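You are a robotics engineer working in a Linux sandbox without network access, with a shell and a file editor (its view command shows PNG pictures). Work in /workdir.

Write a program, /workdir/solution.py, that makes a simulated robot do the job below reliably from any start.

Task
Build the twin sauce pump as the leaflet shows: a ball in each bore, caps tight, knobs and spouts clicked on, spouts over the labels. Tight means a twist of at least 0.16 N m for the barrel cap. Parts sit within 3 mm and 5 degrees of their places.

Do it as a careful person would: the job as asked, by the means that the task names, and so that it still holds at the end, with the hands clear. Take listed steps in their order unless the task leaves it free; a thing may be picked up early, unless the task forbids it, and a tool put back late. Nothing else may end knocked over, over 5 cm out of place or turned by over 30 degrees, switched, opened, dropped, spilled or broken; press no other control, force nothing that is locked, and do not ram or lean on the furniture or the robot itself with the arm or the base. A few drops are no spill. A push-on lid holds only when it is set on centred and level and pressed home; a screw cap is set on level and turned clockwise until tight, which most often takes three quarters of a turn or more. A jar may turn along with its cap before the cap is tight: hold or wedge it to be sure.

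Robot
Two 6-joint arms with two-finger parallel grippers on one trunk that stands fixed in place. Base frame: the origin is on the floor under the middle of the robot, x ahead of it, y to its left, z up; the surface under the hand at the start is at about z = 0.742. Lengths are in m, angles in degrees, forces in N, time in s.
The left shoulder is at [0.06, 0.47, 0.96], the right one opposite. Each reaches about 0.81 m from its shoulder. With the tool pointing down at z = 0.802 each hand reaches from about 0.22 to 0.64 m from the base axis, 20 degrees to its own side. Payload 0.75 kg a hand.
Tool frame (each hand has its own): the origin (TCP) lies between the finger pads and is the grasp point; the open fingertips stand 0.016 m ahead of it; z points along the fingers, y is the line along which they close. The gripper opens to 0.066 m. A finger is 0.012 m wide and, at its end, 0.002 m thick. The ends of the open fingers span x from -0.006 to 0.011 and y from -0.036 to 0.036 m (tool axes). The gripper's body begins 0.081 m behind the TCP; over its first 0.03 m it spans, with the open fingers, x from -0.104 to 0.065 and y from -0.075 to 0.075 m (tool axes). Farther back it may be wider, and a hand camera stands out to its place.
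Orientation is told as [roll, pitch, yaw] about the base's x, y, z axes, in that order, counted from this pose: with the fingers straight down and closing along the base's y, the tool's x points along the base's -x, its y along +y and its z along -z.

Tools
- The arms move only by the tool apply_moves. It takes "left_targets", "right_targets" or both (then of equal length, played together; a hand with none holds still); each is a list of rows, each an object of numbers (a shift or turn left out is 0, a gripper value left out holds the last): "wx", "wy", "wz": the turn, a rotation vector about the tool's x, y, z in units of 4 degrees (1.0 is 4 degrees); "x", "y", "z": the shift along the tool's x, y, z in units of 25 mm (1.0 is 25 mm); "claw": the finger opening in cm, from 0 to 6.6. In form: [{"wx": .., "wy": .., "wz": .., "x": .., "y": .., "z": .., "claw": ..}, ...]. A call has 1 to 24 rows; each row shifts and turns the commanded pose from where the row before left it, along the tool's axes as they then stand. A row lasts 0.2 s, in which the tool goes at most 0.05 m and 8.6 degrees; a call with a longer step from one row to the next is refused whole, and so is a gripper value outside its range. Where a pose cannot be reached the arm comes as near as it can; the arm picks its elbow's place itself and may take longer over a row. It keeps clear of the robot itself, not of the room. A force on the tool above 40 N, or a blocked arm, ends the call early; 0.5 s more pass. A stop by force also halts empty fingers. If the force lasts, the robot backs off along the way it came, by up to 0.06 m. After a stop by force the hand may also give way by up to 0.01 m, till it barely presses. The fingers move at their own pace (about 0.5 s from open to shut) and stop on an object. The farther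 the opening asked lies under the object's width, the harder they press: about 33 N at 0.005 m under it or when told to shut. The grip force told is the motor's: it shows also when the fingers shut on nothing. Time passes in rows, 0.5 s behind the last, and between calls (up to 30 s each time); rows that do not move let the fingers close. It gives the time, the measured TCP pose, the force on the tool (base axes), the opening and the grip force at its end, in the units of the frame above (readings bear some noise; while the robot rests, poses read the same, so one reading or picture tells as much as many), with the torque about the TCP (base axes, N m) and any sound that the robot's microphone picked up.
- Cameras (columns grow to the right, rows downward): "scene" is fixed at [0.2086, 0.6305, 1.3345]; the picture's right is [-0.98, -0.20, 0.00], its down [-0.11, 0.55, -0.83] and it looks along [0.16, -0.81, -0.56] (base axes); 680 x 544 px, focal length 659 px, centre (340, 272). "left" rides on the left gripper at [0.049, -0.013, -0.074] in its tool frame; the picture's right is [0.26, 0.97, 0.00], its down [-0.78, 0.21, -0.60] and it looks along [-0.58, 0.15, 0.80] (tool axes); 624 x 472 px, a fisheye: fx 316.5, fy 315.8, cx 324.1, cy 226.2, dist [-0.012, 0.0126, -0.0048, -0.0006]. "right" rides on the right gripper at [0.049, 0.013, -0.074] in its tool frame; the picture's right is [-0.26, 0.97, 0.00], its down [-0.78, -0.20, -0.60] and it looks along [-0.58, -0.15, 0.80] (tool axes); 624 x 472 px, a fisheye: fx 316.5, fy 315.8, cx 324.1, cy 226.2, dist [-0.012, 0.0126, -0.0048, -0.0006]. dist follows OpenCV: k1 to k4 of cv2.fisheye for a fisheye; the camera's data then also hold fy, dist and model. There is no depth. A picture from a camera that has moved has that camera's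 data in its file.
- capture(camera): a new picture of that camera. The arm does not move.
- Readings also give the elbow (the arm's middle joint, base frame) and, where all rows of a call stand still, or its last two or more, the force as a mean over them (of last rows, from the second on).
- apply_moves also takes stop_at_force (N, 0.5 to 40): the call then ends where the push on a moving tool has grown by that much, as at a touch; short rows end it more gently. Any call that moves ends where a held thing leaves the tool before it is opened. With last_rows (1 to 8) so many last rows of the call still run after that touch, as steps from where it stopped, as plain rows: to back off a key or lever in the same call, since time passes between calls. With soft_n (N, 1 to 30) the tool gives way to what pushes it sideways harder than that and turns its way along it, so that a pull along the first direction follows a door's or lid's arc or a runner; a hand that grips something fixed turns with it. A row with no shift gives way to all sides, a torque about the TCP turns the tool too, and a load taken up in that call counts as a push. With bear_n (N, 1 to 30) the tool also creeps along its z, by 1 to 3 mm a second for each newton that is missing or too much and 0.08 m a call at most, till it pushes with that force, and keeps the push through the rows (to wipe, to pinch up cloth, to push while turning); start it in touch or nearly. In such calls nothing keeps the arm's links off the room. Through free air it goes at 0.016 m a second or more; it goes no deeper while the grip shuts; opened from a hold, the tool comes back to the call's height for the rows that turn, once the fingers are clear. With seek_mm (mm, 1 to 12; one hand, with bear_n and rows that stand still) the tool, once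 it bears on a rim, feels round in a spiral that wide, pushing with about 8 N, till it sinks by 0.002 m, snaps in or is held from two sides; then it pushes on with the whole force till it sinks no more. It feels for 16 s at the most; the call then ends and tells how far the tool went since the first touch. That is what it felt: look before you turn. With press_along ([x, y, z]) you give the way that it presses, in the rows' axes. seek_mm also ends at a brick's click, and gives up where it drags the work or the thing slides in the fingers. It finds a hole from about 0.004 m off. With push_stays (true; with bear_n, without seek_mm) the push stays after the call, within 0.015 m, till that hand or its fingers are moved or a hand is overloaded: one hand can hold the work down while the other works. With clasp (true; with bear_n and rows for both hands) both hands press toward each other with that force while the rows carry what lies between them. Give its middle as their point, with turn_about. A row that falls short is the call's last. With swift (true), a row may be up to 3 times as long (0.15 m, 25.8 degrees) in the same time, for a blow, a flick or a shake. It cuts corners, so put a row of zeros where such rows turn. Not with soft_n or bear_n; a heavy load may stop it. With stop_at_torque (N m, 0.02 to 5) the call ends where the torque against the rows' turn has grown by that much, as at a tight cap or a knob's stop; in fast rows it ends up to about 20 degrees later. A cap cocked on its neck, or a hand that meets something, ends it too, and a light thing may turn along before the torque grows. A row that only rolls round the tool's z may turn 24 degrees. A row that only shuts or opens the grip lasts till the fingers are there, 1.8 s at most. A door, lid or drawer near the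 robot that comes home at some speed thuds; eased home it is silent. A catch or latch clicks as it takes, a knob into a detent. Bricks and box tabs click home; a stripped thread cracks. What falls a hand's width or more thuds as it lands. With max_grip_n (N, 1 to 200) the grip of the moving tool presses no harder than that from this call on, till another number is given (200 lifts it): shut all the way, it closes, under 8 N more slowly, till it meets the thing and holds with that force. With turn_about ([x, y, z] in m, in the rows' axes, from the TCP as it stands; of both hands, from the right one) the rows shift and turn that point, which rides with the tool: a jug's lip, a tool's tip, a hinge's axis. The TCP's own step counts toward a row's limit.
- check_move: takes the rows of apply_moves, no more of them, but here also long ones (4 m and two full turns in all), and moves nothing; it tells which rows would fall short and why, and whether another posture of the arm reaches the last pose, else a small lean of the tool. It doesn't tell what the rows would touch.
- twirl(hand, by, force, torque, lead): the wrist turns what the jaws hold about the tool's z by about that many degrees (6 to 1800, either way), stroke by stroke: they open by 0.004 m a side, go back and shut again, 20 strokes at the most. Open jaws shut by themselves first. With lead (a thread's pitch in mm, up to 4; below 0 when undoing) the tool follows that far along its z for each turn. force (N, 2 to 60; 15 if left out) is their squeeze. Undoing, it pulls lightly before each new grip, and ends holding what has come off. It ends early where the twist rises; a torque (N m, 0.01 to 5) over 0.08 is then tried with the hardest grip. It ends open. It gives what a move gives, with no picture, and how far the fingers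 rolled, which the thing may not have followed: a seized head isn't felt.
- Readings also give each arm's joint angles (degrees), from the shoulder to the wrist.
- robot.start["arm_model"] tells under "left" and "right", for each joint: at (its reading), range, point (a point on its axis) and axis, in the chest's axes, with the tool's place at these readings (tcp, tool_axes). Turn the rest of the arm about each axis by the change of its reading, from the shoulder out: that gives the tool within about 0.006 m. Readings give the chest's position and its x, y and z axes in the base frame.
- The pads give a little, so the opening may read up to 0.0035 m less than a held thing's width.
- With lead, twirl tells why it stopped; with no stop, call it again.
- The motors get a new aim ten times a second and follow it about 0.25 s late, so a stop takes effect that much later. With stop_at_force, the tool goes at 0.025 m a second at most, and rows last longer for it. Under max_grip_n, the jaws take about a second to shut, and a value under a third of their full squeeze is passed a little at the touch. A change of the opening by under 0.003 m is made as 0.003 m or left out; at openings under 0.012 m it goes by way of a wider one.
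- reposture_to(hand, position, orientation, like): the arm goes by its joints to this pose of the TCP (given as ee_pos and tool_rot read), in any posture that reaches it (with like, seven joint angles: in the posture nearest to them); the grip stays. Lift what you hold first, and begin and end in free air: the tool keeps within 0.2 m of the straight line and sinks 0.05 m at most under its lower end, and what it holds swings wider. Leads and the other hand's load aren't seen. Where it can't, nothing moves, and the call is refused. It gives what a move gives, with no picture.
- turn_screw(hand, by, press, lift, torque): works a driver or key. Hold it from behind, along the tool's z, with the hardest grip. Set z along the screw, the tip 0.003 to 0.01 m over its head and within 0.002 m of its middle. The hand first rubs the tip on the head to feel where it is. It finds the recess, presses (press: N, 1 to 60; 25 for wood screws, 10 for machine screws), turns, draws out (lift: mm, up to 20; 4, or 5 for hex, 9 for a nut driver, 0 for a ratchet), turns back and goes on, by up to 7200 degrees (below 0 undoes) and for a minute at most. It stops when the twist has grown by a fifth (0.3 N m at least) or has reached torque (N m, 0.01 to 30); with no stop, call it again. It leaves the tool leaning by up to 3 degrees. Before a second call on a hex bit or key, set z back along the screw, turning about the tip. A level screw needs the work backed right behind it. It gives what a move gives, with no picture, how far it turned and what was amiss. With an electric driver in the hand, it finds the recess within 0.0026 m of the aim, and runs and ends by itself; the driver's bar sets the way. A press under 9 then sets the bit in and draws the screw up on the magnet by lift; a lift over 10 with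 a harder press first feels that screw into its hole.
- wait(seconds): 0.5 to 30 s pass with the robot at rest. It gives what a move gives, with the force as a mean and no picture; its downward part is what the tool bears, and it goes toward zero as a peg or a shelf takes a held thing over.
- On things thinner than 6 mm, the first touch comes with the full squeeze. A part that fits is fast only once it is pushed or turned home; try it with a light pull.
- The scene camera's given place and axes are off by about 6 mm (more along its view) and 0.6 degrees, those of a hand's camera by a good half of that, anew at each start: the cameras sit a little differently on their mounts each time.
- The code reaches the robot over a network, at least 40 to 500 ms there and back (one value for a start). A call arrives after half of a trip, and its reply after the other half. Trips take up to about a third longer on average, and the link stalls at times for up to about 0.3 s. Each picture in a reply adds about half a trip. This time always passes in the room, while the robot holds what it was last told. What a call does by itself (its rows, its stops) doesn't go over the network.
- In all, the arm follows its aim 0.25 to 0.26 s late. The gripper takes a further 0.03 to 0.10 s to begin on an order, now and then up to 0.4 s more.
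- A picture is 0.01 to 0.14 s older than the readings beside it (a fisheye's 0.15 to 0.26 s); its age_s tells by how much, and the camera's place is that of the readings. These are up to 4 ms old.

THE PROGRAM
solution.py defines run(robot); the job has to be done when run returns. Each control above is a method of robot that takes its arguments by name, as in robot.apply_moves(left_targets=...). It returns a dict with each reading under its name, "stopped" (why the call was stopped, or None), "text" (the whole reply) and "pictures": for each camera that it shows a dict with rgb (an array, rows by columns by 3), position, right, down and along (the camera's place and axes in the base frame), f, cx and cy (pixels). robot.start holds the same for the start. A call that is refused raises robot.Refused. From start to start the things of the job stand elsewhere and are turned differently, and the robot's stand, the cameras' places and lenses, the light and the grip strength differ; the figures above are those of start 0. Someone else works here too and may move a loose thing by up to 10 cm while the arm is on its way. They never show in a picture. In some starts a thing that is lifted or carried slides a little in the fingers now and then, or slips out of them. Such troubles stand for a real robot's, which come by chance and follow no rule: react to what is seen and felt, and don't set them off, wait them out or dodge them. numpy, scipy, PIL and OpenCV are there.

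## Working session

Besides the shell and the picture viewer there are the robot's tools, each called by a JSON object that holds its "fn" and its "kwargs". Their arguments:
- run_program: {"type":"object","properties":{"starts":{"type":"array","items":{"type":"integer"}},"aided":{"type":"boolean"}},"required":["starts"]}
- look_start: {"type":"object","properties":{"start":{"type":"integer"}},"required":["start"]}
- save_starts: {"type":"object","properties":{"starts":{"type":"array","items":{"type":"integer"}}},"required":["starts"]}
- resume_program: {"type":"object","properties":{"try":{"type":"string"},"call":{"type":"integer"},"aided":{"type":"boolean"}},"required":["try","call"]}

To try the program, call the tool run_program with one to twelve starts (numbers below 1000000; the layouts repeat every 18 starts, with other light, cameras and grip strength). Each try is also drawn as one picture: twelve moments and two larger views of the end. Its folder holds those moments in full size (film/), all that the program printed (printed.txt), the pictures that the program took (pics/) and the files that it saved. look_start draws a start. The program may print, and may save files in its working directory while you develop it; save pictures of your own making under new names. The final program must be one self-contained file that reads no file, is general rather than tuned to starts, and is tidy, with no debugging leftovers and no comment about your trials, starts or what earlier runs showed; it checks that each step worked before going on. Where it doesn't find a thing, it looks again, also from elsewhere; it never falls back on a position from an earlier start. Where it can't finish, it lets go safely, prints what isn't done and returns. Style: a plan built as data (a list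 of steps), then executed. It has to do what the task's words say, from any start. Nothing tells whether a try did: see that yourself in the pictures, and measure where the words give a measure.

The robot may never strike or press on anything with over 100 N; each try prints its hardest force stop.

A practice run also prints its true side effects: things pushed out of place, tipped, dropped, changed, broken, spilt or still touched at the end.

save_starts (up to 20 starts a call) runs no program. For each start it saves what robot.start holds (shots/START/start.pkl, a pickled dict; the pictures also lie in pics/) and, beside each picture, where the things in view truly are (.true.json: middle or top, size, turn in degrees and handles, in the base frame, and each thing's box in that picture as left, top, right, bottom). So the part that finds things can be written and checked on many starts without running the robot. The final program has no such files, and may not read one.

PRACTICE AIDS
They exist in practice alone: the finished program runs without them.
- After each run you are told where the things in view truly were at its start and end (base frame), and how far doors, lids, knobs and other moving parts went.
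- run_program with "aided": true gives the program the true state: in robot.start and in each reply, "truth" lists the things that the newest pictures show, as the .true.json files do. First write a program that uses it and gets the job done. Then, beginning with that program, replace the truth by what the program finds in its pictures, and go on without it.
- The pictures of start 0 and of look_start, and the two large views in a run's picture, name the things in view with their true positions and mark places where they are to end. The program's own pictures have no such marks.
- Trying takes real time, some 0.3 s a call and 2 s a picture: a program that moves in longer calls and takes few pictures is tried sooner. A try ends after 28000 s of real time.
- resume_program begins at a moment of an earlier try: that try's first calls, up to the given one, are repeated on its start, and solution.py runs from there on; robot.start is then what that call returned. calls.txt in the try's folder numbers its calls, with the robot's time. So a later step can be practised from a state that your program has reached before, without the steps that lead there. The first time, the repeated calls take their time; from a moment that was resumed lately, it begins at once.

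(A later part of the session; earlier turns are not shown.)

```bash
cd /workdir && cat src/d_vision.py src/d_z_search.py
```

```text
# ---------------------------------------------------------------------------------------------
# Pictures and the fitting of shapes to them
# ---------------------------------------------------------------------------------------------

class View:
    """A picture of a hand's fisheye camera, with the camera's pose in the station frame."""

    def __init__(self, picture, tool, mount, opening, joints=None):
        self.picture, self.joints = picture, joints
        self.rgb = np.ascontiguousarray(picture["rgb"])
        self.focal = np.array([picture["f"], picture["fy"]])
        self.centre = np.array([picture["cx"], picture["cy"]])
        self.lens = np.r_[np.asarray(picture["dist"])[::-1], 1]
        self.opening = opening
        self.locate(tool, mount)

    def locate(self, tool, mount):
        self.tool, self.camera = tool, tool @ mount
        self.eye = self.camera[:3, 3]
        clear = np.zeros(self.rgb.shape[:2], np.uint8)
        cv2.circle(clear, tuple(int(c) for c in self.centre), int(0.98 * self.focal[0]), 1, -1)
        for side in (-1, 1):
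            for corners in (FINGER_TIP + FINGER_SHANK, FINGER_SHANK + FINGER_ROOT):
                corners = finger(corners, self.opening, side)
                self.paint(clear, placed(tool, corners), 0)
        self.clear = cv2.erode(clear, np.ones((7, 7)), borderValue=0) > 0

    @cached_property
    def smooth(self):
        return blurred(self.rgb.astype(np.float32) / 255, 0.8)

    @cached_property
    def grain(self):
        """The edges as vectors at twice their angle, spread over about 1.5 mm."""
        across, down = (cv2.Sobel(np.sqrt(self.smooth + 0.02), -1, *order) / 8 for order in ((1, 0), (0, 1)))
        field = np.dstack([(across ** 2 - down ** 2).sum(2), (2 * across * down).sum(2)])
        field /= (across ** 2 + down ** 2).sum(2, keepdims=True) + 0.012 ** 2
        spread = np.clip(1.3 * MM * self.focal[0] / self.eye[2], 1, 3)
        return blurred(field, spread) * np.float32(np.hypot(1, spread / 2))

    @cached_property
    def looks(self):
        """For each look of a part, how much each pixel has it."""
        red, yellow = colours(self.rgb)
        grey = self.smooth.mean(2)
        small = cv2.resize(self.rgb, None, fx=0.25, fy=0.25, interpolation=cv2.INTER_AREA).mean(2).astype(np.uint8)
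        reach = int(np.clip(0.012 * self.focal[0] / self.eye[2], 8, 30))
        ground = cv2.resize(cv2.medianBlur(small, 2 * reach + 1), grey.shape[::-1]).astype(np.float32) / 255 + 0.02
        plain = ~(red | yellow)
        glare = self.smooth[..., :2].min(2) > 0.92
        pale = np.clip(0.35 + 4 * (self.smooth[..., 1] - self.smooth[..., 2]), 0, 1)
        detail = np.abs(grey - cv2.medianBlur(grey, 5)) + 0.5 * np.abs(grey - blurred(grey, 1.5))
        looks = {"red": red, "yellow": np.maximum(yellow, glare * pale),
                 "light": plain * np.clip((grey / ground - 1.1) / 0.4, 0, 1),
                 "dark": plain * np.clip((0.95 - grey / ground) / 0.25, 0, 1),
                 "shiny": np.clip((blurred(detail, 1.2) / np.sqrt(ground) - 0.008) / 0.03, 0, 1)}
        return {name: blurred(look.astype(np.float32), 0.8) for name, look in looks.items()}

    def paint(self, mask, corners, value):
        """Fills the picture of the convex body with these corners."""
        shares = np.linspace(0, 1, 9)[:, None, None, None]
        pixels = self.project(shares * corners[:, None] + (1 - shares) * corners[None]).reshape(-1, 2)
        cv2.fillConvexPoly(mask, cv2.convexHull(np.round(pixels).astype(np.int32)), value)

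    def project(self, points):
        local = (np.asarray(points) - self.eye) @ self.camera[:3, :3]
        radius = np.hypot(local[..., 0], local[..., 1]) + 1e-12
        off_axis = np.minimum(np.arctan2(radius, local[..., 2]), 1.5)
        bent = off_axis * np.polyval(self.lens, off_axis ** 2)
        return local[..., :2] * (bent / radius)[..., None] * self.focal + self.centre

    def rays(self, pixels):
        flat = (np.asarray(pixels, float) - self.centre) / self.focal
        bent = np.linalg.norm(flat, axis=-1, keepdims=True)
        off_axis = bent
        for _ in range(4):
            off_axis = bent / np.polyval(self.lens, off_axis ** 2)
        return np.concatenate([unit(flat) * np.sin(off_axis), np.cos(off_axis)], -1) @ self.camera[:3, :3].T

    def shows(self, pixels):
        """Which pixels lie in the picture and beside the fingers."""
        height, width = self.clear.shape
        index = np.clip(np.round(pixels).astype(int), 0, [width - 1, height - 1])
        return self.clear[index[..., 1], index[..., 0]]

    def edges(self, pixels, normals, reach):
        """How far along each normal the nearest strong edge lies (pixels), and its strength."""
        steps = np.arange(-reach - 1, reach + 1.01, 0.5)
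        line = pixels[:, None] + steps[:, None] * normals[:, None]
        sideways = (normals[:, ::-1] * [-1, 1])[:, None]
        profile = sum(sample(self.smooth, line + shift * sideways) for shift in (-1.5, 0, 1.5)) / 3
        slope = np.linalg.norm(profile[:, 2:] - profile[:, :-2], axis=2)
        slope /= np.sqrt(profile[:, 1:-1].mean(2) + 0.05)
        inner = slope[:, 1:-1]
        peaks = (inner >= slope[:, :-2]) & (inner > slope[:, 2:])
        merit = np.sqrt(inner) * peaks * np.exp(-(steps[2:-2] / reach) ** 2)
        best, rows = merit.argmax(1), np.arange(len(pixels))
        before, top, after = (slope[rows, best + k] for k in range(3))
        offset = steps[best + 2] + 0.25 * (before - after) / np.minimum(before - 2 * top + after, -1e-9)
        return np.clip(offset, -reach, reach), top * peaks[rows, best]


def blurred(image, spread):
    return cv2.GaussianBlur(image, (0, 0), spread)


def sample(image, pixels):
    pixels = pixels.astype(np.float32)
    return cv2.remap(image, pixels[..., 0], pixels[..., 1], cv2.INTER_LINEAR, borderMode=cv2.BORDER_REPLICATE)


@dataclass
class Fit:
    pose: np.ndarray
    firmness: np.ndarray    # the inverse covariance of a step from the pose
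    match: float            # the share of the visible outline that lies on an edge
    count: int              # how many points of the outline are visible


def visible_outline(shape, frame, view, others):
    points, tangents = shape.outline(placed(inverse(frame), view.eye))
    world = placed(frame, points)
    _, sideways, ahead = placed(inverse(view.tool), world).T
    seen = view.shows(view.project(world)) | ((np.abs(sideways) < view.opening / 2 + 1.5 * MM) & (ahead < PAD[2]))
    for other, place in others:
        back = inverse(place)
        seen &= ~other.hides(placed(back, world), placed(back, view.eye), 0.7 * MM)
    return points[seen], tangents[seen]


def edge_errors(view, frame, points, tangents, reach):
    """The edges' offsets in pixels, their weights, and the offsets' change with a step of the pose."""
    world = placed(frame, points)
    pixels = view.project(world)
    slopes = np.stack([view.project(world + 1e-5 * axis) - pixels for axis in frame[:3, :3].T], -1) / 1e-5
    normals = unit(np.einsum("nij,nj->ni", slopes, tangents))[:, ::-1] * [-1, 1]
    offsets, strength = view.edges(pixels, normals, reach)
    pull = np.einsum("ni,nij->nj", normals, slopes)
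    return offsets, np.clip((strength - 0.015) / 0.07, 0, 1), np.hstack([pull, np.cross(points, pull)])


def fit_outline(outline, guess, views, spread, reaches):
    """Moves the guess till the outline lies on edges. The spread says how far it is likely off."""
    steps = np.diag(spread) if np.ndim(spread) == 1 else spread
    frame, prior = guess, np.linalg.inv(steps @ steps.T)
    firmness, match, count = prior, 0.0, 0
    for reach in reaches:
        visible = [(view, *outline(frame, view)) for view in views]
        found = [edge_errors(view, frame, points, tangents, reach) for view, points, tangents in visible if len(points)]
        if not found:
            return Fit(frame, prior, 0.0, 0)
        offsets, trust, slopes = (np.concatenate(column) for column in zip(*found))
        drift, step, scale = between(guess, frame), np.zeros(6), max(reach / 5, 0.45)
        for widen in (3, 2, 1, 1, 1):
            weights = trust / (1 + ((offsets - slopes @ step) / (scale * widen)) ** 2) / (2 * scale) ** 2
            firmness = prior + slopes.T @ (weights[:, None] * slopes)
            step = np.linalg.solve(firmness, slopes.T @ (weights * offsets) - prior @ drift)
        frame = frame @ nudge(step)
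        match, count = np.mean((np.abs(offsets - slopes @ step) < 0.8) & (trust > 0.1)), len(offsets)
    return Fit(frame, firmness, match, count)


def fit_shape(shape, guess, views, spread, reaches=(6, 4, 3, 2), others=()):
    return fit_outline(lambda frame, view: visible_outline(shape, frame, view, others), guess, views, spread, reaches)


def spread_of(shift_mm, turn_degrees):
    return np.r_[np.broadcast_to(shift_mm, 3) * MM, np.broadcast_to(turn_degrees, 3) * DEG]


def spread_about(frame, pivot, spread):
    """A spread that is given along and about the axes of a pivot, as steps of the frame."""
    pivot = inverse(frame) @ pivot
    axes = pivot[:3, :3]
    return np.block([[axes, np.cross(pivot[:3, 3], axes.T).T], [0 * axes, axes]]) * spread


def fit_fingers(pictures, mount):
    """Finds the open fingers, which stay in place in pictures taken from different poses."""
    blend = np.mean([picture["rgb"] for picture in pictures], axis=0).astype(np.uint8)
    view = View({**pictures[0], "rgb": blend}, pose(), mount, WIDEST)
    edges = [along(*finger(edge, WIDEST, side), 2 * MM) for edge in FINGER_EDGES for side in (-1, 1)]
    points, tangents = (np.vstack(column) for column in zip(*edges))
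    grey = blurred(np.sqrt(view.smooth.mean(2)), 1.5)
    slope = np.dstack([cv2.Sobel(grey, -1, 1, 0), cv2.Sobel(grey, -1, 0, 1)])
    normals = unit(view.project(points + MM * tangents) - view.project(points))[:, ::-1] * [-1, 1]
    steps = np.arange(-11, 11.1, 1) * MM
    shifts = np.stack(np.meshgrid(steps, steps, steps), -1).reshape(-1, 3)
    merits = np.sqrt(np.abs((sample(slope, view.project(points + shifts[:, None])) * normals).sum(2))).mean(1)
    fits = [fit_outline(lambda frame, view: (points, tangents), pose(shift), [view], spread_of(5, 0.4), (6, 4, 3, 2, 2))
            for shift in shifts[np.argsort(-merits)[:12]]]
    return max(fits, key=lambda fit: fit.match)


def colours(rgb):
    """Masks of the red and of the yellow pixels."""
    hue, saturation, value = np.moveaxis(cv2.cvtColor(rgb, cv2.COLOR_RGB2HSV), -1, 0)
    red = ((hue < 9) | (hue > 168)) & (saturation > 85) & (value > 60)
    yellow = (hue > 15) & (hue < 36) & (saturation > 85) & (value > 80)
    return red, yellow


def find_labels(view, centre, span, headings):
    """Searches round the centre for the pump's two labels; gives a merit and the pump's pose."""
    masks = [cv2.morphologyEx(mask.astype(np.uint8), cv2.MORPH_CLOSE, np.ones((5, 5))).astype(np.float32)
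             for mask in colours(view.rgb)]
    cell = 2 * MM
    x, y = np.meshgrid(np.arange(-7, 8) * cell, np.arange(-48, 49) * cell, indexing="ij")
    inside = (np.abs(x) < 7.4 * MM) & (np.abs(y) > LABEL[2] * MM) & (np.abs(y) < LABEL[3] * MM)
    patterns = [(np.where(inside, 1, -0.7) * (side * y > 0) / inside.sum() * 2).astype(np.float32) for side in (1, -1)]
    xs, ys = np.arange(-span, span, cell), np.arange(-span - 0.1, span + 0.1, cell)
    grid = np.stack(np.meshgrid(xs, ys, [0], indexing="ij"), -1)[:, :, 0]
    best = (0, None)
    for heading in headings:
        for height in (-12 * MM, 0, 12 * MM):
            plane = pose(centre + height * Z, turn(heading * Z))
            pixels = view.project(placed(plane, grid))
            red, yellow = (np.maximum(cv2.matchTemplate(sample(mask, pixels) * view.shows(pixels), pattern, cv2.TM_CCORR), 0)
                           for mask, pattern in zip(masks, patterns))
            merit = np.sqrt(red * yellow)
            i, j = np.unravel_index(merit.argmax(), merit.shape)
            if merit[i, j] > best[0]:
                middle = np.array([(LABEL[0] + LABEL[1]) / 2, 0, LABEL[4]]) * MM
                best = (merit[i, j], plane @ pose(grid[i + 7, j + 48] - middle))
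    return best


# ---------------------------------------------------------------------------------------------
# Searching the table
# ---------------------------------------------------------------------------------------------

CELL = 2 * MM
GRID = np.stack(np.meshgrid(np.arange(-0.24, 0.33, CELL), np.arange(-0.35, 0.35, CELL), [0], indexing="ij"), -1)[:, :, 0]


def worth(view, points):
    """How well a view shows these points: the closer and steeper, the better."""
    distance = np.linalg.norm(view.eye - points, axis=-1)
    return view.shows(view.project(points)) * (view.eye[2] - points[..., 2]) ** 2 / distance ** 3


def best_views(views, place, span, count):
    """The views that show all of a thing best."""
    points = place + span * np.array([X, -X, Y, -Y, 0 * Z])
    merits = [worth(view, points).min() * ~PUMP.hides(points, view.eye, 0).any() for view in views]
    return [views[k] for k in np.argsort(merits)[::-1][:count] if merits[k] > 0] or views[-1:]


def plan_view(views, look, height):
    """A map of the table that tells how much the views agree on a look at this height."""
    points = GRID + height * Z
    weights = [worth(view, points) for view in views]
    total = sum(weight * sample(view.looks[look], view.project(points)) for view, weight in zip(views, weights))
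    return (total / (sum(weights) + 1e-9)).astype(np.float32)


def likely_places(kind, views, free, count):
    """The places within the free cells where something of the kind's look and size stands out."""
    evidence = plan_view(views, kind.look, min(0.7 * kind.height, 17 * MM))
    evidence -= np.maximum(np.median(evidence, 0, keepdims=True), np.median(evidence, 1, keepdims=True))
    evidence = np.maximum(evidence, 0) * free
    radius = int(kind.width / 2 / CELL) + 1
    distance = np.hypot(*np.mgrid[-radius - 4:radius + 5, -radius - 4:radius + 5])
    inner, outer = distance < radius, (distance > radius + 1) & (distance < radius + 4.5)
    merit = blurred(cv2.filter2D(evidence, -1, inner / inner.sum() - outer / outer.sum()), 1) * free
    peaks = (merit == cv2.dilate(merit, np.uint8(distance < radius + 3))) & (merit > 0.02)
    return GRID[peaks][np.argsort(-merit[peaks])[:count]]


def likeness(kind, frame, shifts, view):
    """How much the picture looks like the part at the pose, for each of the shifts; nan where it is hidden."""
    eye = placed(inverse(frame), view.eye)
    middle = placed(frame, kind.shape.middle)
    offsets = (view.project(middle + shifts) - view.project(middle))[:, None]
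    on, beside = (view.project(placed(frame, points)) + offsets for points in kind.shape.patches(eye))
    seen = view.shows(on)
    inside = (sample(view.looks[kind.look], on) * seen).sum(1) / (seen.sum(1) + 1e-9)
    open_beside = view.shows(beside)
    outside = (sample(view.looks[kind.look], beside) * open_beside).sum(1) / (open_beside.sum(1) + 1e-9)
    if kind.look == "shiny":
        merit = inside - outside
    else:
        points, tangents = kind.shape.outline(eye)
        pixels = view.project(placed(frame, points))
        u, v = unit(view.project(placed(frame, points + 1e-4 * tangents)) - pixels).T
        edges = (sample(view.grain, pixels + offsets) * np.c_[v ** 2 - u ** 2, -2 * u * v]).sum(2).mean(1)
        merit = np.sqrt(np.maximum(edges, 0) * np.maximum(inside - 0.6 * outside, 0))
    return np.where(seen.mean(1) > 0.7, merit, np.nan)


def locate(kind, guesses, views, reach, spacing):
    """The pose that looks most like the part, within a level reach of one of the guesses, and its likeness."""
    ticks = np.arange(-round(reach / spacing), round(reach / spacing) + 1) * spacing
    shifts = np.stack(np.meshgrid(ticks, ticks, [0]), -1).reshape(-1, 3)
    best = (0.0, guesses[0])
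    for guess in guesses:
        merits = np.array([likeness(kind, guess, shifts, view) for view in views])
        merit = np.nansum(merits, 0) / np.maximum(np.isfinite(merits).sum(0), 0.7 * len(views))
        if merit.max() > best[0]:
            best = (merit.max(), pose(shifts[merit.argmax()]) @ guess)
    return best


def find_leaflet(views):
    """The least and the greatest y of the leaflet, by the step in brightness along its foot."""
    ys = np.arange(-0.33, 0.33, CELL)
    rows = [np.stack([np.full_like(ys, x), ys, np.full_like(ys, z)], 1)
            for x, z in ((LEAFLET_FOOT + 7 * MM, 6 * MM), (LEAFLET_FOOT + 10 * MM, 11 * MM))]
    points = np.stack(rows)
    weights = [worth(view, points) for view in views]
    total = sum(weight * sample(view.smooth, view.project(points)).mean(2) for view, weight in zip(views, weights))
    grey = (total / (sum(weights) + 1e-9)).mean(0)
    rise = np.convolve(grey, [1] * 6 + [-1] * 6, "same")
    span = round(LEAFLET_WIDTH / CELL)
    first = 6 + np.argmax((rise[:-span] - rise[span:])[6:-6])
    return ys[first] - CELL / 2, ys[first + span] - CELL / 2
```

```bash
cd /workdir && cat src/e_arm.py src/f_room.py
```

```text
# ---------------------------------------------------------------------------------------------
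# The arms
# ---------------------------------------------------------------------------------------------

# Joints: waist, shoulder, elbow, forearm roll, wrist pitch, wrist roll.
DEAD_BAND = np.array([0.12, 0.72, 0.3, 0.06, 0.08, 0.08]) * DEG     # how far a moving joint trails
STIFFNESS = np.array([43, 265, 227, 10.4, 37, 10.4])                 # N m per radian
LOWEST_JOINTS = np.array([-150, -60, 22, -110, 15, -165]) * DEG
HIGHEST_JOINTS = np.array([150, 77.5, 155, 110, 120, 165]) * DEG
LONGEST_REACH = 0.59                                                 # from the shoulder to the wrist
# How far the joint zeros, the arm's stand, the camera's mount and the fingers are likely off.
ERROR_SPREAD = np.r_[np.array([15, 0.3, 0.4, 4, 3, 5]) * DEG, spread_of((500, 500, 10), (0.5, 0.5, 0.01)),
                     spread_of(4, 0.4), np.array([1, 1, 0.5]) * MM]
NO_ERRORS = np.r_[np.zeros(8), -TABLE_HEIGHT, np.zeros(12)]


class Arm:
    """One arm. 'Read' poses are those of the motors; all others are true poses in the station frame."""

    def __init__(self, robot, name):
        self.robot, self.name, self.side = robot, name, 1 if name == "left" else -1
        start = robot.start
        model = start["arm_model"][name]
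        shoulder, elbow, wrist = (np.array(model["point"][k]) for k in (1, 3, 5))
        self.shoulder = shoulder + start["chest position"]
        self.lengths = [np.linalg.norm(a - b) for a, b in ((shoulder, elbow), (elbow, wrist), (wrist, model["tcp"]))]
        self.errors = NO_ERRORS.copy()
        self.sightings, self.fingers = [], None
        self.note(start)
        self.aim = self.read            # the pose that the motors were last told
        self.wish = self.joints         # the joint angles that were meant by it
        self.bias, self.lead, self.push = np.zeros((3, 6))      # added to them against sag and friction, and to press
        self.load = None                # the pose of the held part in the tool frame
        self.snapped = False
        self.first_picture = picture = start["pictures"][name]
        axes = Rotation.from_matrix(np.stack([picture[k] for k in ("right", "down", "along")], 1)).as_matrix()
        self.nominal_mount = inverse(self.read) @ pose(picture["position"], axes)

    # Kinematics

    def links(self, joints):
        """The frames of the six joints and of the tool, by the motors."""
        frames, frame = [], pose(self.shoulder)
        for value, axis, length in zip(joints, (Z, Y, Y, Z, Y, Z), (0, *self.lengths[:2], 0, 0, self.lengths[2])):
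            frame = frame @ spun(value * axis)
            frames.append(frame)
            frame = frame @ pose(length * Z)
        return frames + [frame]

    def solve(self, frame):
        """The joint angles of a read pose."""
        upper, fore, hand = self.lengths
        wrist = frame[:3, 3] - hand * frame[:3, 2] - self.shoulder
        waist = np.arctan2(wrist[1], wrist[0])
        elbow = np.arccos(np.clip((wrist @ wrist - upper ** 2 - fore ** 2) / (2 * upper * fore), -1, 1))
        shoulder = angle(Z, wrist) - np.arctan2(fore * np.sin(elbow), upper + fore * np.cos(elbow))
        rest = (turn(waist * Z) @ turn((shoulder + elbow) * Y)).T @ frame[:3, :3]
        return np.array([waist, shoulder, elbow, np.arctan2(rest[1, 2], rest[0, 2]),
                         np.arccos(np.clip(rest[2, 2], -1, 1)), np.arctan2(rest[2, 1], -rest[2, 0])])

    def tool_at(self, joints, errors=None):
        errors = self.errors if errors is None else errors
        return nudge(errors[6:12]) @ self.links(joints + errors[:6])[-1] @ pose(errors[18:])

    def mount(self, errors=None):
        return nudge((self.errors if errors is None else errors)[12:18]) @ self.nominal_mount

    def joints_for(self, tool):
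        return wrapped(self.solve(inverse(nudge(self.errors[6:12])) @ tool @ pose(-self.errors[18:])) - self.errors[:6])

    def slack(self, tool):
        """How far the joints stay from their limits at this pose; below 0 it is out of reach."""
        joints = self.joints_for(tool)
        return min((joints - LOWEST_JOINTS).min(), (HIGHEST_JOINTS - joints).min())

    def jacobian(self, point):
        """How a point of the hand shifts and turns with each joint."""
        frames = nudge(self.errors[6:12]) @ self.links(self.joints + self.errors[:6])
        axes = np.array([frame[:3, k] for frame, k in zip(frames, (2, 1, 1, 2, 1, 2))])
        arms = point - frames[:6, :3, 3]
        return np.vstack([np.cross(axes, arms).T, axes.T])

    @property
    def tool(self):
        return self.tool_at(self.joints)

    @property
    def base(self):
        return placed(nudge(self.errors[6:12]), self.shoulder)

    def heading(self, place):
        """The direction from the shoulder to a place."""
        return np.arctan2(place[1] - self.base[1], place[0] - self.base[0])

    def calibrate(self):
        """Fits the arm's errors to its sightings of the pump and of its own fingers."""
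        def whiten(fit, floor):
            return np.linalg.cholesky(np.linalg.inv(np.linalg.inv(fit.firmness) + np.diag(floor ** 2))).T

        weights = [whiten(fit, spread_of(0.25, 0.05)) for _, _, fit in self.sightings]
        finger_weight = whiten(self.fingers, spread_of(0.15, 0.1))

        def misfit(errors):
            rows = [(errors - NO_ERRORS) / ERROR_SPREAD, finger_weight @ between(self.fingers.pose, nudge(-errors[12:18]))]
            for (joints, camera, fit), weight in zip(self.sightings, weights):
                seen = camera @ inverse(self.tool_at(joints, errors) @ self.mount(errors))
                rows.append(weight @ between(fit.pose, seen))
            return np.concatenate(rows)

        result = least_squares(misfit, self.errors, x_scale=ERROR_SPREAD / 10, loss="soft_l1")
        self.errors = result.x
        return np.linalg.norm(result.fun[len(NO_ERRORS) + 6:].reshape(-1, 6), axis=1)

    # Talking to the robot

    def note(self, reply):
        axes = Rotation.from_euler("xyz", reply[self.name + "_tool_rot"], degrees=True).as_matrix()
        self.read = pose(reply[self.name + "_ee_pos"], axes @ np.diag([-1, 1, -1]))
        self.joints = self.solve(self.read)
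        self.opening = reply[self.name + "_grip_width"]
        self.reply = reply

    def send(self, path, opening=None, rest=2, **options):
        """Commands a path of joint angles."""
        rows, frame = [], self.aim
        for joints in path:
            goal = self.links(joints)[-1]
            step = between(frame, goal)
            count = int(max(np.linalg.norm(step[:3]) / 0.045, np.linalg.norm(step[3:]) / (8.2 * DEG))) + 1
            for left in range(count, 0, -1):
                step = between(frame, goal) / left
                rows.append(dict(zip(("x", "y", "z", "wx", "wy", "wz"), np.r_[step[:3] / 0.025, step[3:] / (4 * DEG)].tolist())))
                frame = frame @ nudge(step)
        rows += [{"x": 0.0} for _ in range(rest)]
        if opening is not None:
            rows[0]["claw"] = float(np.clip(opening, 0, WIDEST) * 100)
        for first in range(0, len(rows), 24):
            reply = self.robot.apply_moves(**{self.name + "_targets": rows[first:first + 24]}, **options)
            self.note(reply)
            self.snapped |= "snap" in str(reply.get("heard"))
            if reply["stopped"] or "out of reach" in reply["text"]:
                self.aim, self.wish = self.read, self.joints
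                self.bias, self.lead, self.push = np.zeros((3, 6))
                if len(path) or reply["stopped"]:
                    raise Trouble(f"the {self.name} arm was stopped: {reply['stopped'] or 'out of reach'}")
                return
        self.aim = frame

    def look(self):
        picture = self.robot.capture(camera=self.name)["pictures"][self.name]
        return View(picture, self.tool, self.mount(), self.opening, self.joints)

    # Moving

    def follow(self, path, **options):
        """Goes through these joint angles, leading each joint by its dead band."""
        commands = []
        for joints in path:
            self.lead = np.clip(self.lead + 6 * (joints - self.wish), -DEAD_BAND, DEAD_BAND)
            self.wish = joints
            commands.append(joints + self.bias + self.lead + self.push)
        self.send(commands, **options)

    def travel(self, path, **options):
        """A move through free air: what the joints fall short by is made up for in the next one."""
        self.follow(path, **options)
        self.bias = self.bias + 0.7 * (self.wish - self.joints)

    def swing(self, start, end):
        """Joint angles, one set a row, that lead from one set to another with the wrist on a straight line."""
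        wrists = [self.links(joints)[4][:3, 3] for joints in (start, end)]
        count = int(max(np.linalg.norm(wrists[1] - wrists[0]) / 0.03, np.abs(end - start).max() / (6 * DEG))) + 1
        path = []
        for share in np.linspace(0, 1, count + 1)[1:]:
            wrist = wrists[0] + share * (wrists[1] - wrists[0])
            path.append(np.r_[self.solve(pose(wrist + self.lengths[2] * Z))[:3], (start + share * (end - start))[3:]])
        return path

    def lifted(self, joints, level):
        """The joint angles with the wrist raised to a level, and drawn in as far as that needs."""
        tool = self.tool_at(joints)
        wrist = tool[:3, 3] - self.lengths[2] * tool[:3, 2] - self.base
        height = max(wrist[2], level - self.base[2])
        scale = min(1, np.sqrt(max(LONGEST_REACH ** 2 - height ** 2, 0.01)) / np.hypot(*wrist[:2]))
        shifted = pose(np.r_[wrist[:2] * scale, height] - wrist) @ tool
        return np.clip(self.joints_for(shifted), LOWEST_JOINTS, HIGHEST_JOINTS)

    def facing(self, target, distance, heading, lean, roll=0.0):
        """The tool pose from which the camera sees a target just beyond the fingertips."""
        eye = self.mount()[:3, 3]
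        sight = unit(np.array([0, 0, 0.1]) - eye)
        tool = pointing(target, heading, lean, roll)
        return tool @ pose(-eye - distance * sight)

    def line(self, goal, pace):
        """Joint angles, one set a row, that lead straight to a pose."""
        start = self.tool_at(self.wish)
        step = between(start, goal)
        count = int(max(np.linalg.norm(step[:3]) / pace, np.linalg.norm(step[3:]) / (5 * DEG))) + 1
        return [self.joints_for(start @ nudge(step * k / count)) for k in range(1, count + 1)]

    def glide(self, goal, pace=8 * MM):
        self.follow(self.line(goal, pace), rest=1)

    def height(self, point):
        return placed(self.tool, point)[2]

    def rise(self, point, level):
        """Lifts a point of the hand straight up to a level, or as far as the arm reaches."""
        for _ in range(2):
            start, missing = self.tool_at(self.wish), level - self.height(point)
            lifts = [lift for lift in np.arange(missing, 4 * MM, -5 * MM) if self.slack(raised(start, lift)) > -5 * DEG]
            if lifts:
                self.glide(raised(start, lifts[0]))

    def steer(self, goal, point):
        """Has the wrist, which has little friction, take out what a point of the hand is off sideways."""
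        weights, here = np.r_[1, 1, 0, [0.02] * 3], placed(self.tool, point)
        miss = np.r_[placed(goal, point) - here, Rotation.from_matrix(goal[:3, :3] @ self.tool[:3, :3].T).as_rotvec()]
        self.bias[3:] += 0.7 * np.linalg.lstsq(self.jacobian(here)[:, 3:] * weights[:, None], miss * weights, rcond=None)[0]

    def lower(self, goal, point, pace, patience, play=0.0, steered=True):
        """Goes down over a pose till a point of the hand truly is at its height there.

        Tells whether it got there. It gives up where the hand falls behind by more than its patience;
        till the hand first moves, the play of the joints is allowed for too.
        """
        level = placed(goal, point)[2]
        above, owed, sinking = placed(self.tool_at(self.wish), point)[2] - level, -play, not play
        while self.height(point) > level + 0.8 * MM:
            before = self.height(point)
            step = min(pace, before - level + 0.3 * MM + abs(owed) / 3, (before - level) / 2 + 2 * MM)
            if steered and sinking:
                self.steer(goal, point)
            above -= step
            self.glide(raised(goal, above))
            behind = step - 2 * (before - self.height(point))
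            sinking = behind < 0
            owed = max(0, owed + behind) if sinking else owed + behind
            if owed > patience:
                self.glide(raised(goal, above + owed))
                return False
        return True

    def approach(self, goal, point, pace=15 * MM):
        """Comes down to a pose through free air."""
        self.glide(raised(goal, placed(self.tool_at(self.wish), point)[2] - placed(goal, point)[2]))
        if not self.lower(goal, point, pace, 6 * MM, play=12 * MM):
            raise Trouble(f"something is in the {self.name} hand's way")

    def bear(self, point, force):
        """From now on, presses a point of the hand down on what it rests on with this force (N)."""
        meant = self.tool_at(self.wish)
        self.wish = self.joints_for(raised(meant, self.height(point) - placed(meant, point)[2]))
        self.push = self.jacobian(placed(self.tool, point))[:3].T @ (-force * Z) / STIFFNESS
        self.lead = DEAD_BAND * np.tanh(2 * self.push / DEAD_BAND)
        start, end = self.solve(self.aim), self.wish + self.bias + self.lead + self.push
        self.send([start + share * (end - start) for share in (1 / 3, 2 / 3, 1)])

    def twist(self):
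        """How far the hand lags behind a clockwise turn about the vertical."""
        return Rotation.from_matrix(self.tool[:3, :3] @ self.tool_at(self.wish)[:3, :3].T).as_rotvec()[2]

    def swivel(self, point, by):
        """Turns the hand about the vertical through one of its points."""
        start = self.tool_at(self.wish)
        self.glide(pose(placed(start, point)) @ spun(by * Z) @ pose(-placed(start, point)) @ start)

    def jaws(self, opening, force=200):
        self.send([], opening=opening, rest=4, max_grip_n=force)

# ---------------------------------------------------------------------------------------------
# Keeping clear of things
# ---------------------------------------------------------------------------------------------

def box_skin(x0, x1, y0, y1, z0, z1):
    """Points on the faces of a box that is given in mm."""
    ticks = [np.linspace(a, b, int((b - a) / 11) + 2) for a, b in ((x0, x1), (y0, y1), (z0, z1))]
    points = np.stack(np.meshgrid(*ticks), -1).reshape(-1, 3)
    return points[((points == [x0, y0, z0]) | (points == [x1, y1, z1])).any(1)] * MM


def finger_skin():
    tip, shank = np.array(FINGER_TIP), np.array(FINGER_SHANK)
    levels = [tip + share * (shank - tip) for share in np.linspace(0, 1, 9)] + [np.array(FINGER_ROOT[:4])]
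    return np.vstack([level[::2] + share * (level[1::2] - level[::2]) for level in levels for share in np.linspace(0, 1, 5)])


# The fingers' rail, the camera, the motor, the housing opposite the camera, and the wrist.
HAND_SKIN = np.vstack([box_skin(-19, 19, -75, 75, -96, -71), box_skin(19, 63, -22, 22, -92, -72),
                       box_skin(-42, 20, -25, 25, -131, -84), box_skin(-105, -42, -25, 25, -135, -91),
                       box_skin(-30, 30, -30, 30, -185, -131), box_skin(-38, 38, -38, 38, -235, -185)])
FINGER_SKIN = finger_skin()


def fingers_at(tool, opening):
    return placed(tool, np.vstack([finger(FINGER_SKIN, opening, side) for side in (-1, 1)]))


class Room:
    """What the hands must keep clear of: the table, the leaflet, posts and blocks."""

    def __init__(self, posts=(), blocks=(), leaflet=None):
        self.posts = np.array(posts).reshape(-1, 4)         # x, y, radius, top
        self.blocks = np.array(blocks).reshape(-1, 5)       # x, y, half length, half width, top
        self.leaflet = leaflet                              # the least and the greatest y that it covers

    def gaps(self, points):
        """For each point, about its distance from the nearest thing that stands on the table."""
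        x, y, z = points.T[:, :, None]
        posts = self.posts[self.posts[:, 3] > z.min() - 0.04].T
        blocks = self.blocks.T
        sideways = np.hstack([np.hypot(x - posts[0], y - posts[1]) - posts[2],
                              np.maximum(np.abs(x - blocks[0]) - blocks[2], np.abs(y - blocks[1]) - blocks[3])])
        gaps = np.maximum(sideways, z - np.r_[posts[3], blocks[4]]).min(1, initial=1)
        if self.leaflet is None:
            return gaps
        before = (LEAFLET_FOOT - x) * np.cos(LEAFLET_LEAN) + z * np.sin(LEAFLET_LEAN)
        return np.minimum(gaps, np.max([before, self.leaflet[0] - y, y - self.leaflet[1], z - LEAFLET_TOP], axis=0)[:, 0])

    def summit(self, place, reach):
        """The height of the highest post within reach of a place."""
        near = np.hypot(*(self.posts[:, :2] - place[:2]).T) < self.posts[:, 2] + reach
        return self.posts[near, 3].max(initial=0)

    def clearance(self, tool, opening):
        """The room left round the hand; its body counts as a little larger than it is."""
        body = placed(tool, HAND_SKIN)
        return min(min(self.gaps(body).min(), body[:, 2].min()) - 4 * MM, self.gaps(fingers_at(tool, opening)).min())

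    def route(self, arm, goal, load=None):
        """A path of joint angles to the goal; the load is given as points in the tool frame."""
        def room_at(tool):
            carried = placed(tool, PAD[None] if load is None else load)
            return min(self.clearance(tool, arm.opening), self.gaps(carried).min(), carried[:, 2].min() - 22 * MM)

        def wanted(tool):
            return min(26 * MM, *(room - 3 * MM + 0.25 * np.linalg.norm(tool[:3, 3] - place) for room, place in ends))

        start, end = arm.wish, arm.joints_for(goal)
        ends = [(room_at(tool), tool[:3, 3]) for tool in (arm.tool_at(start), goal)]
        best = (-np.inf, None)
        for level in (0, *np.arange(0.28, 0.56, 0.03)):
            stops = [start, arm.lifted(start, level), arm.lifted(end, level), end] if level else [start, end]
            path = [joints for a, b in zip(stops, stops[1:]) if np.abs(a - b).max() > 1e-3 for joints in arm.swing(a, b)]
            tools = [arm.tool_at(joints) for joints in path + [(a + b) / 2 for a, b in zip([start] + path, path)]]
            spare = min((room_at(tool) - wanted(tool) for tool in tools), default=0)
            if spare >= 0:
                return path or [end]
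            best = max(best, (spare, path), key=lambda pair: pair[0])
        if best[0] < -15 * MM:
            raise Trouble(f"the {arm.name} arm has no free way")
        return best[1]
```

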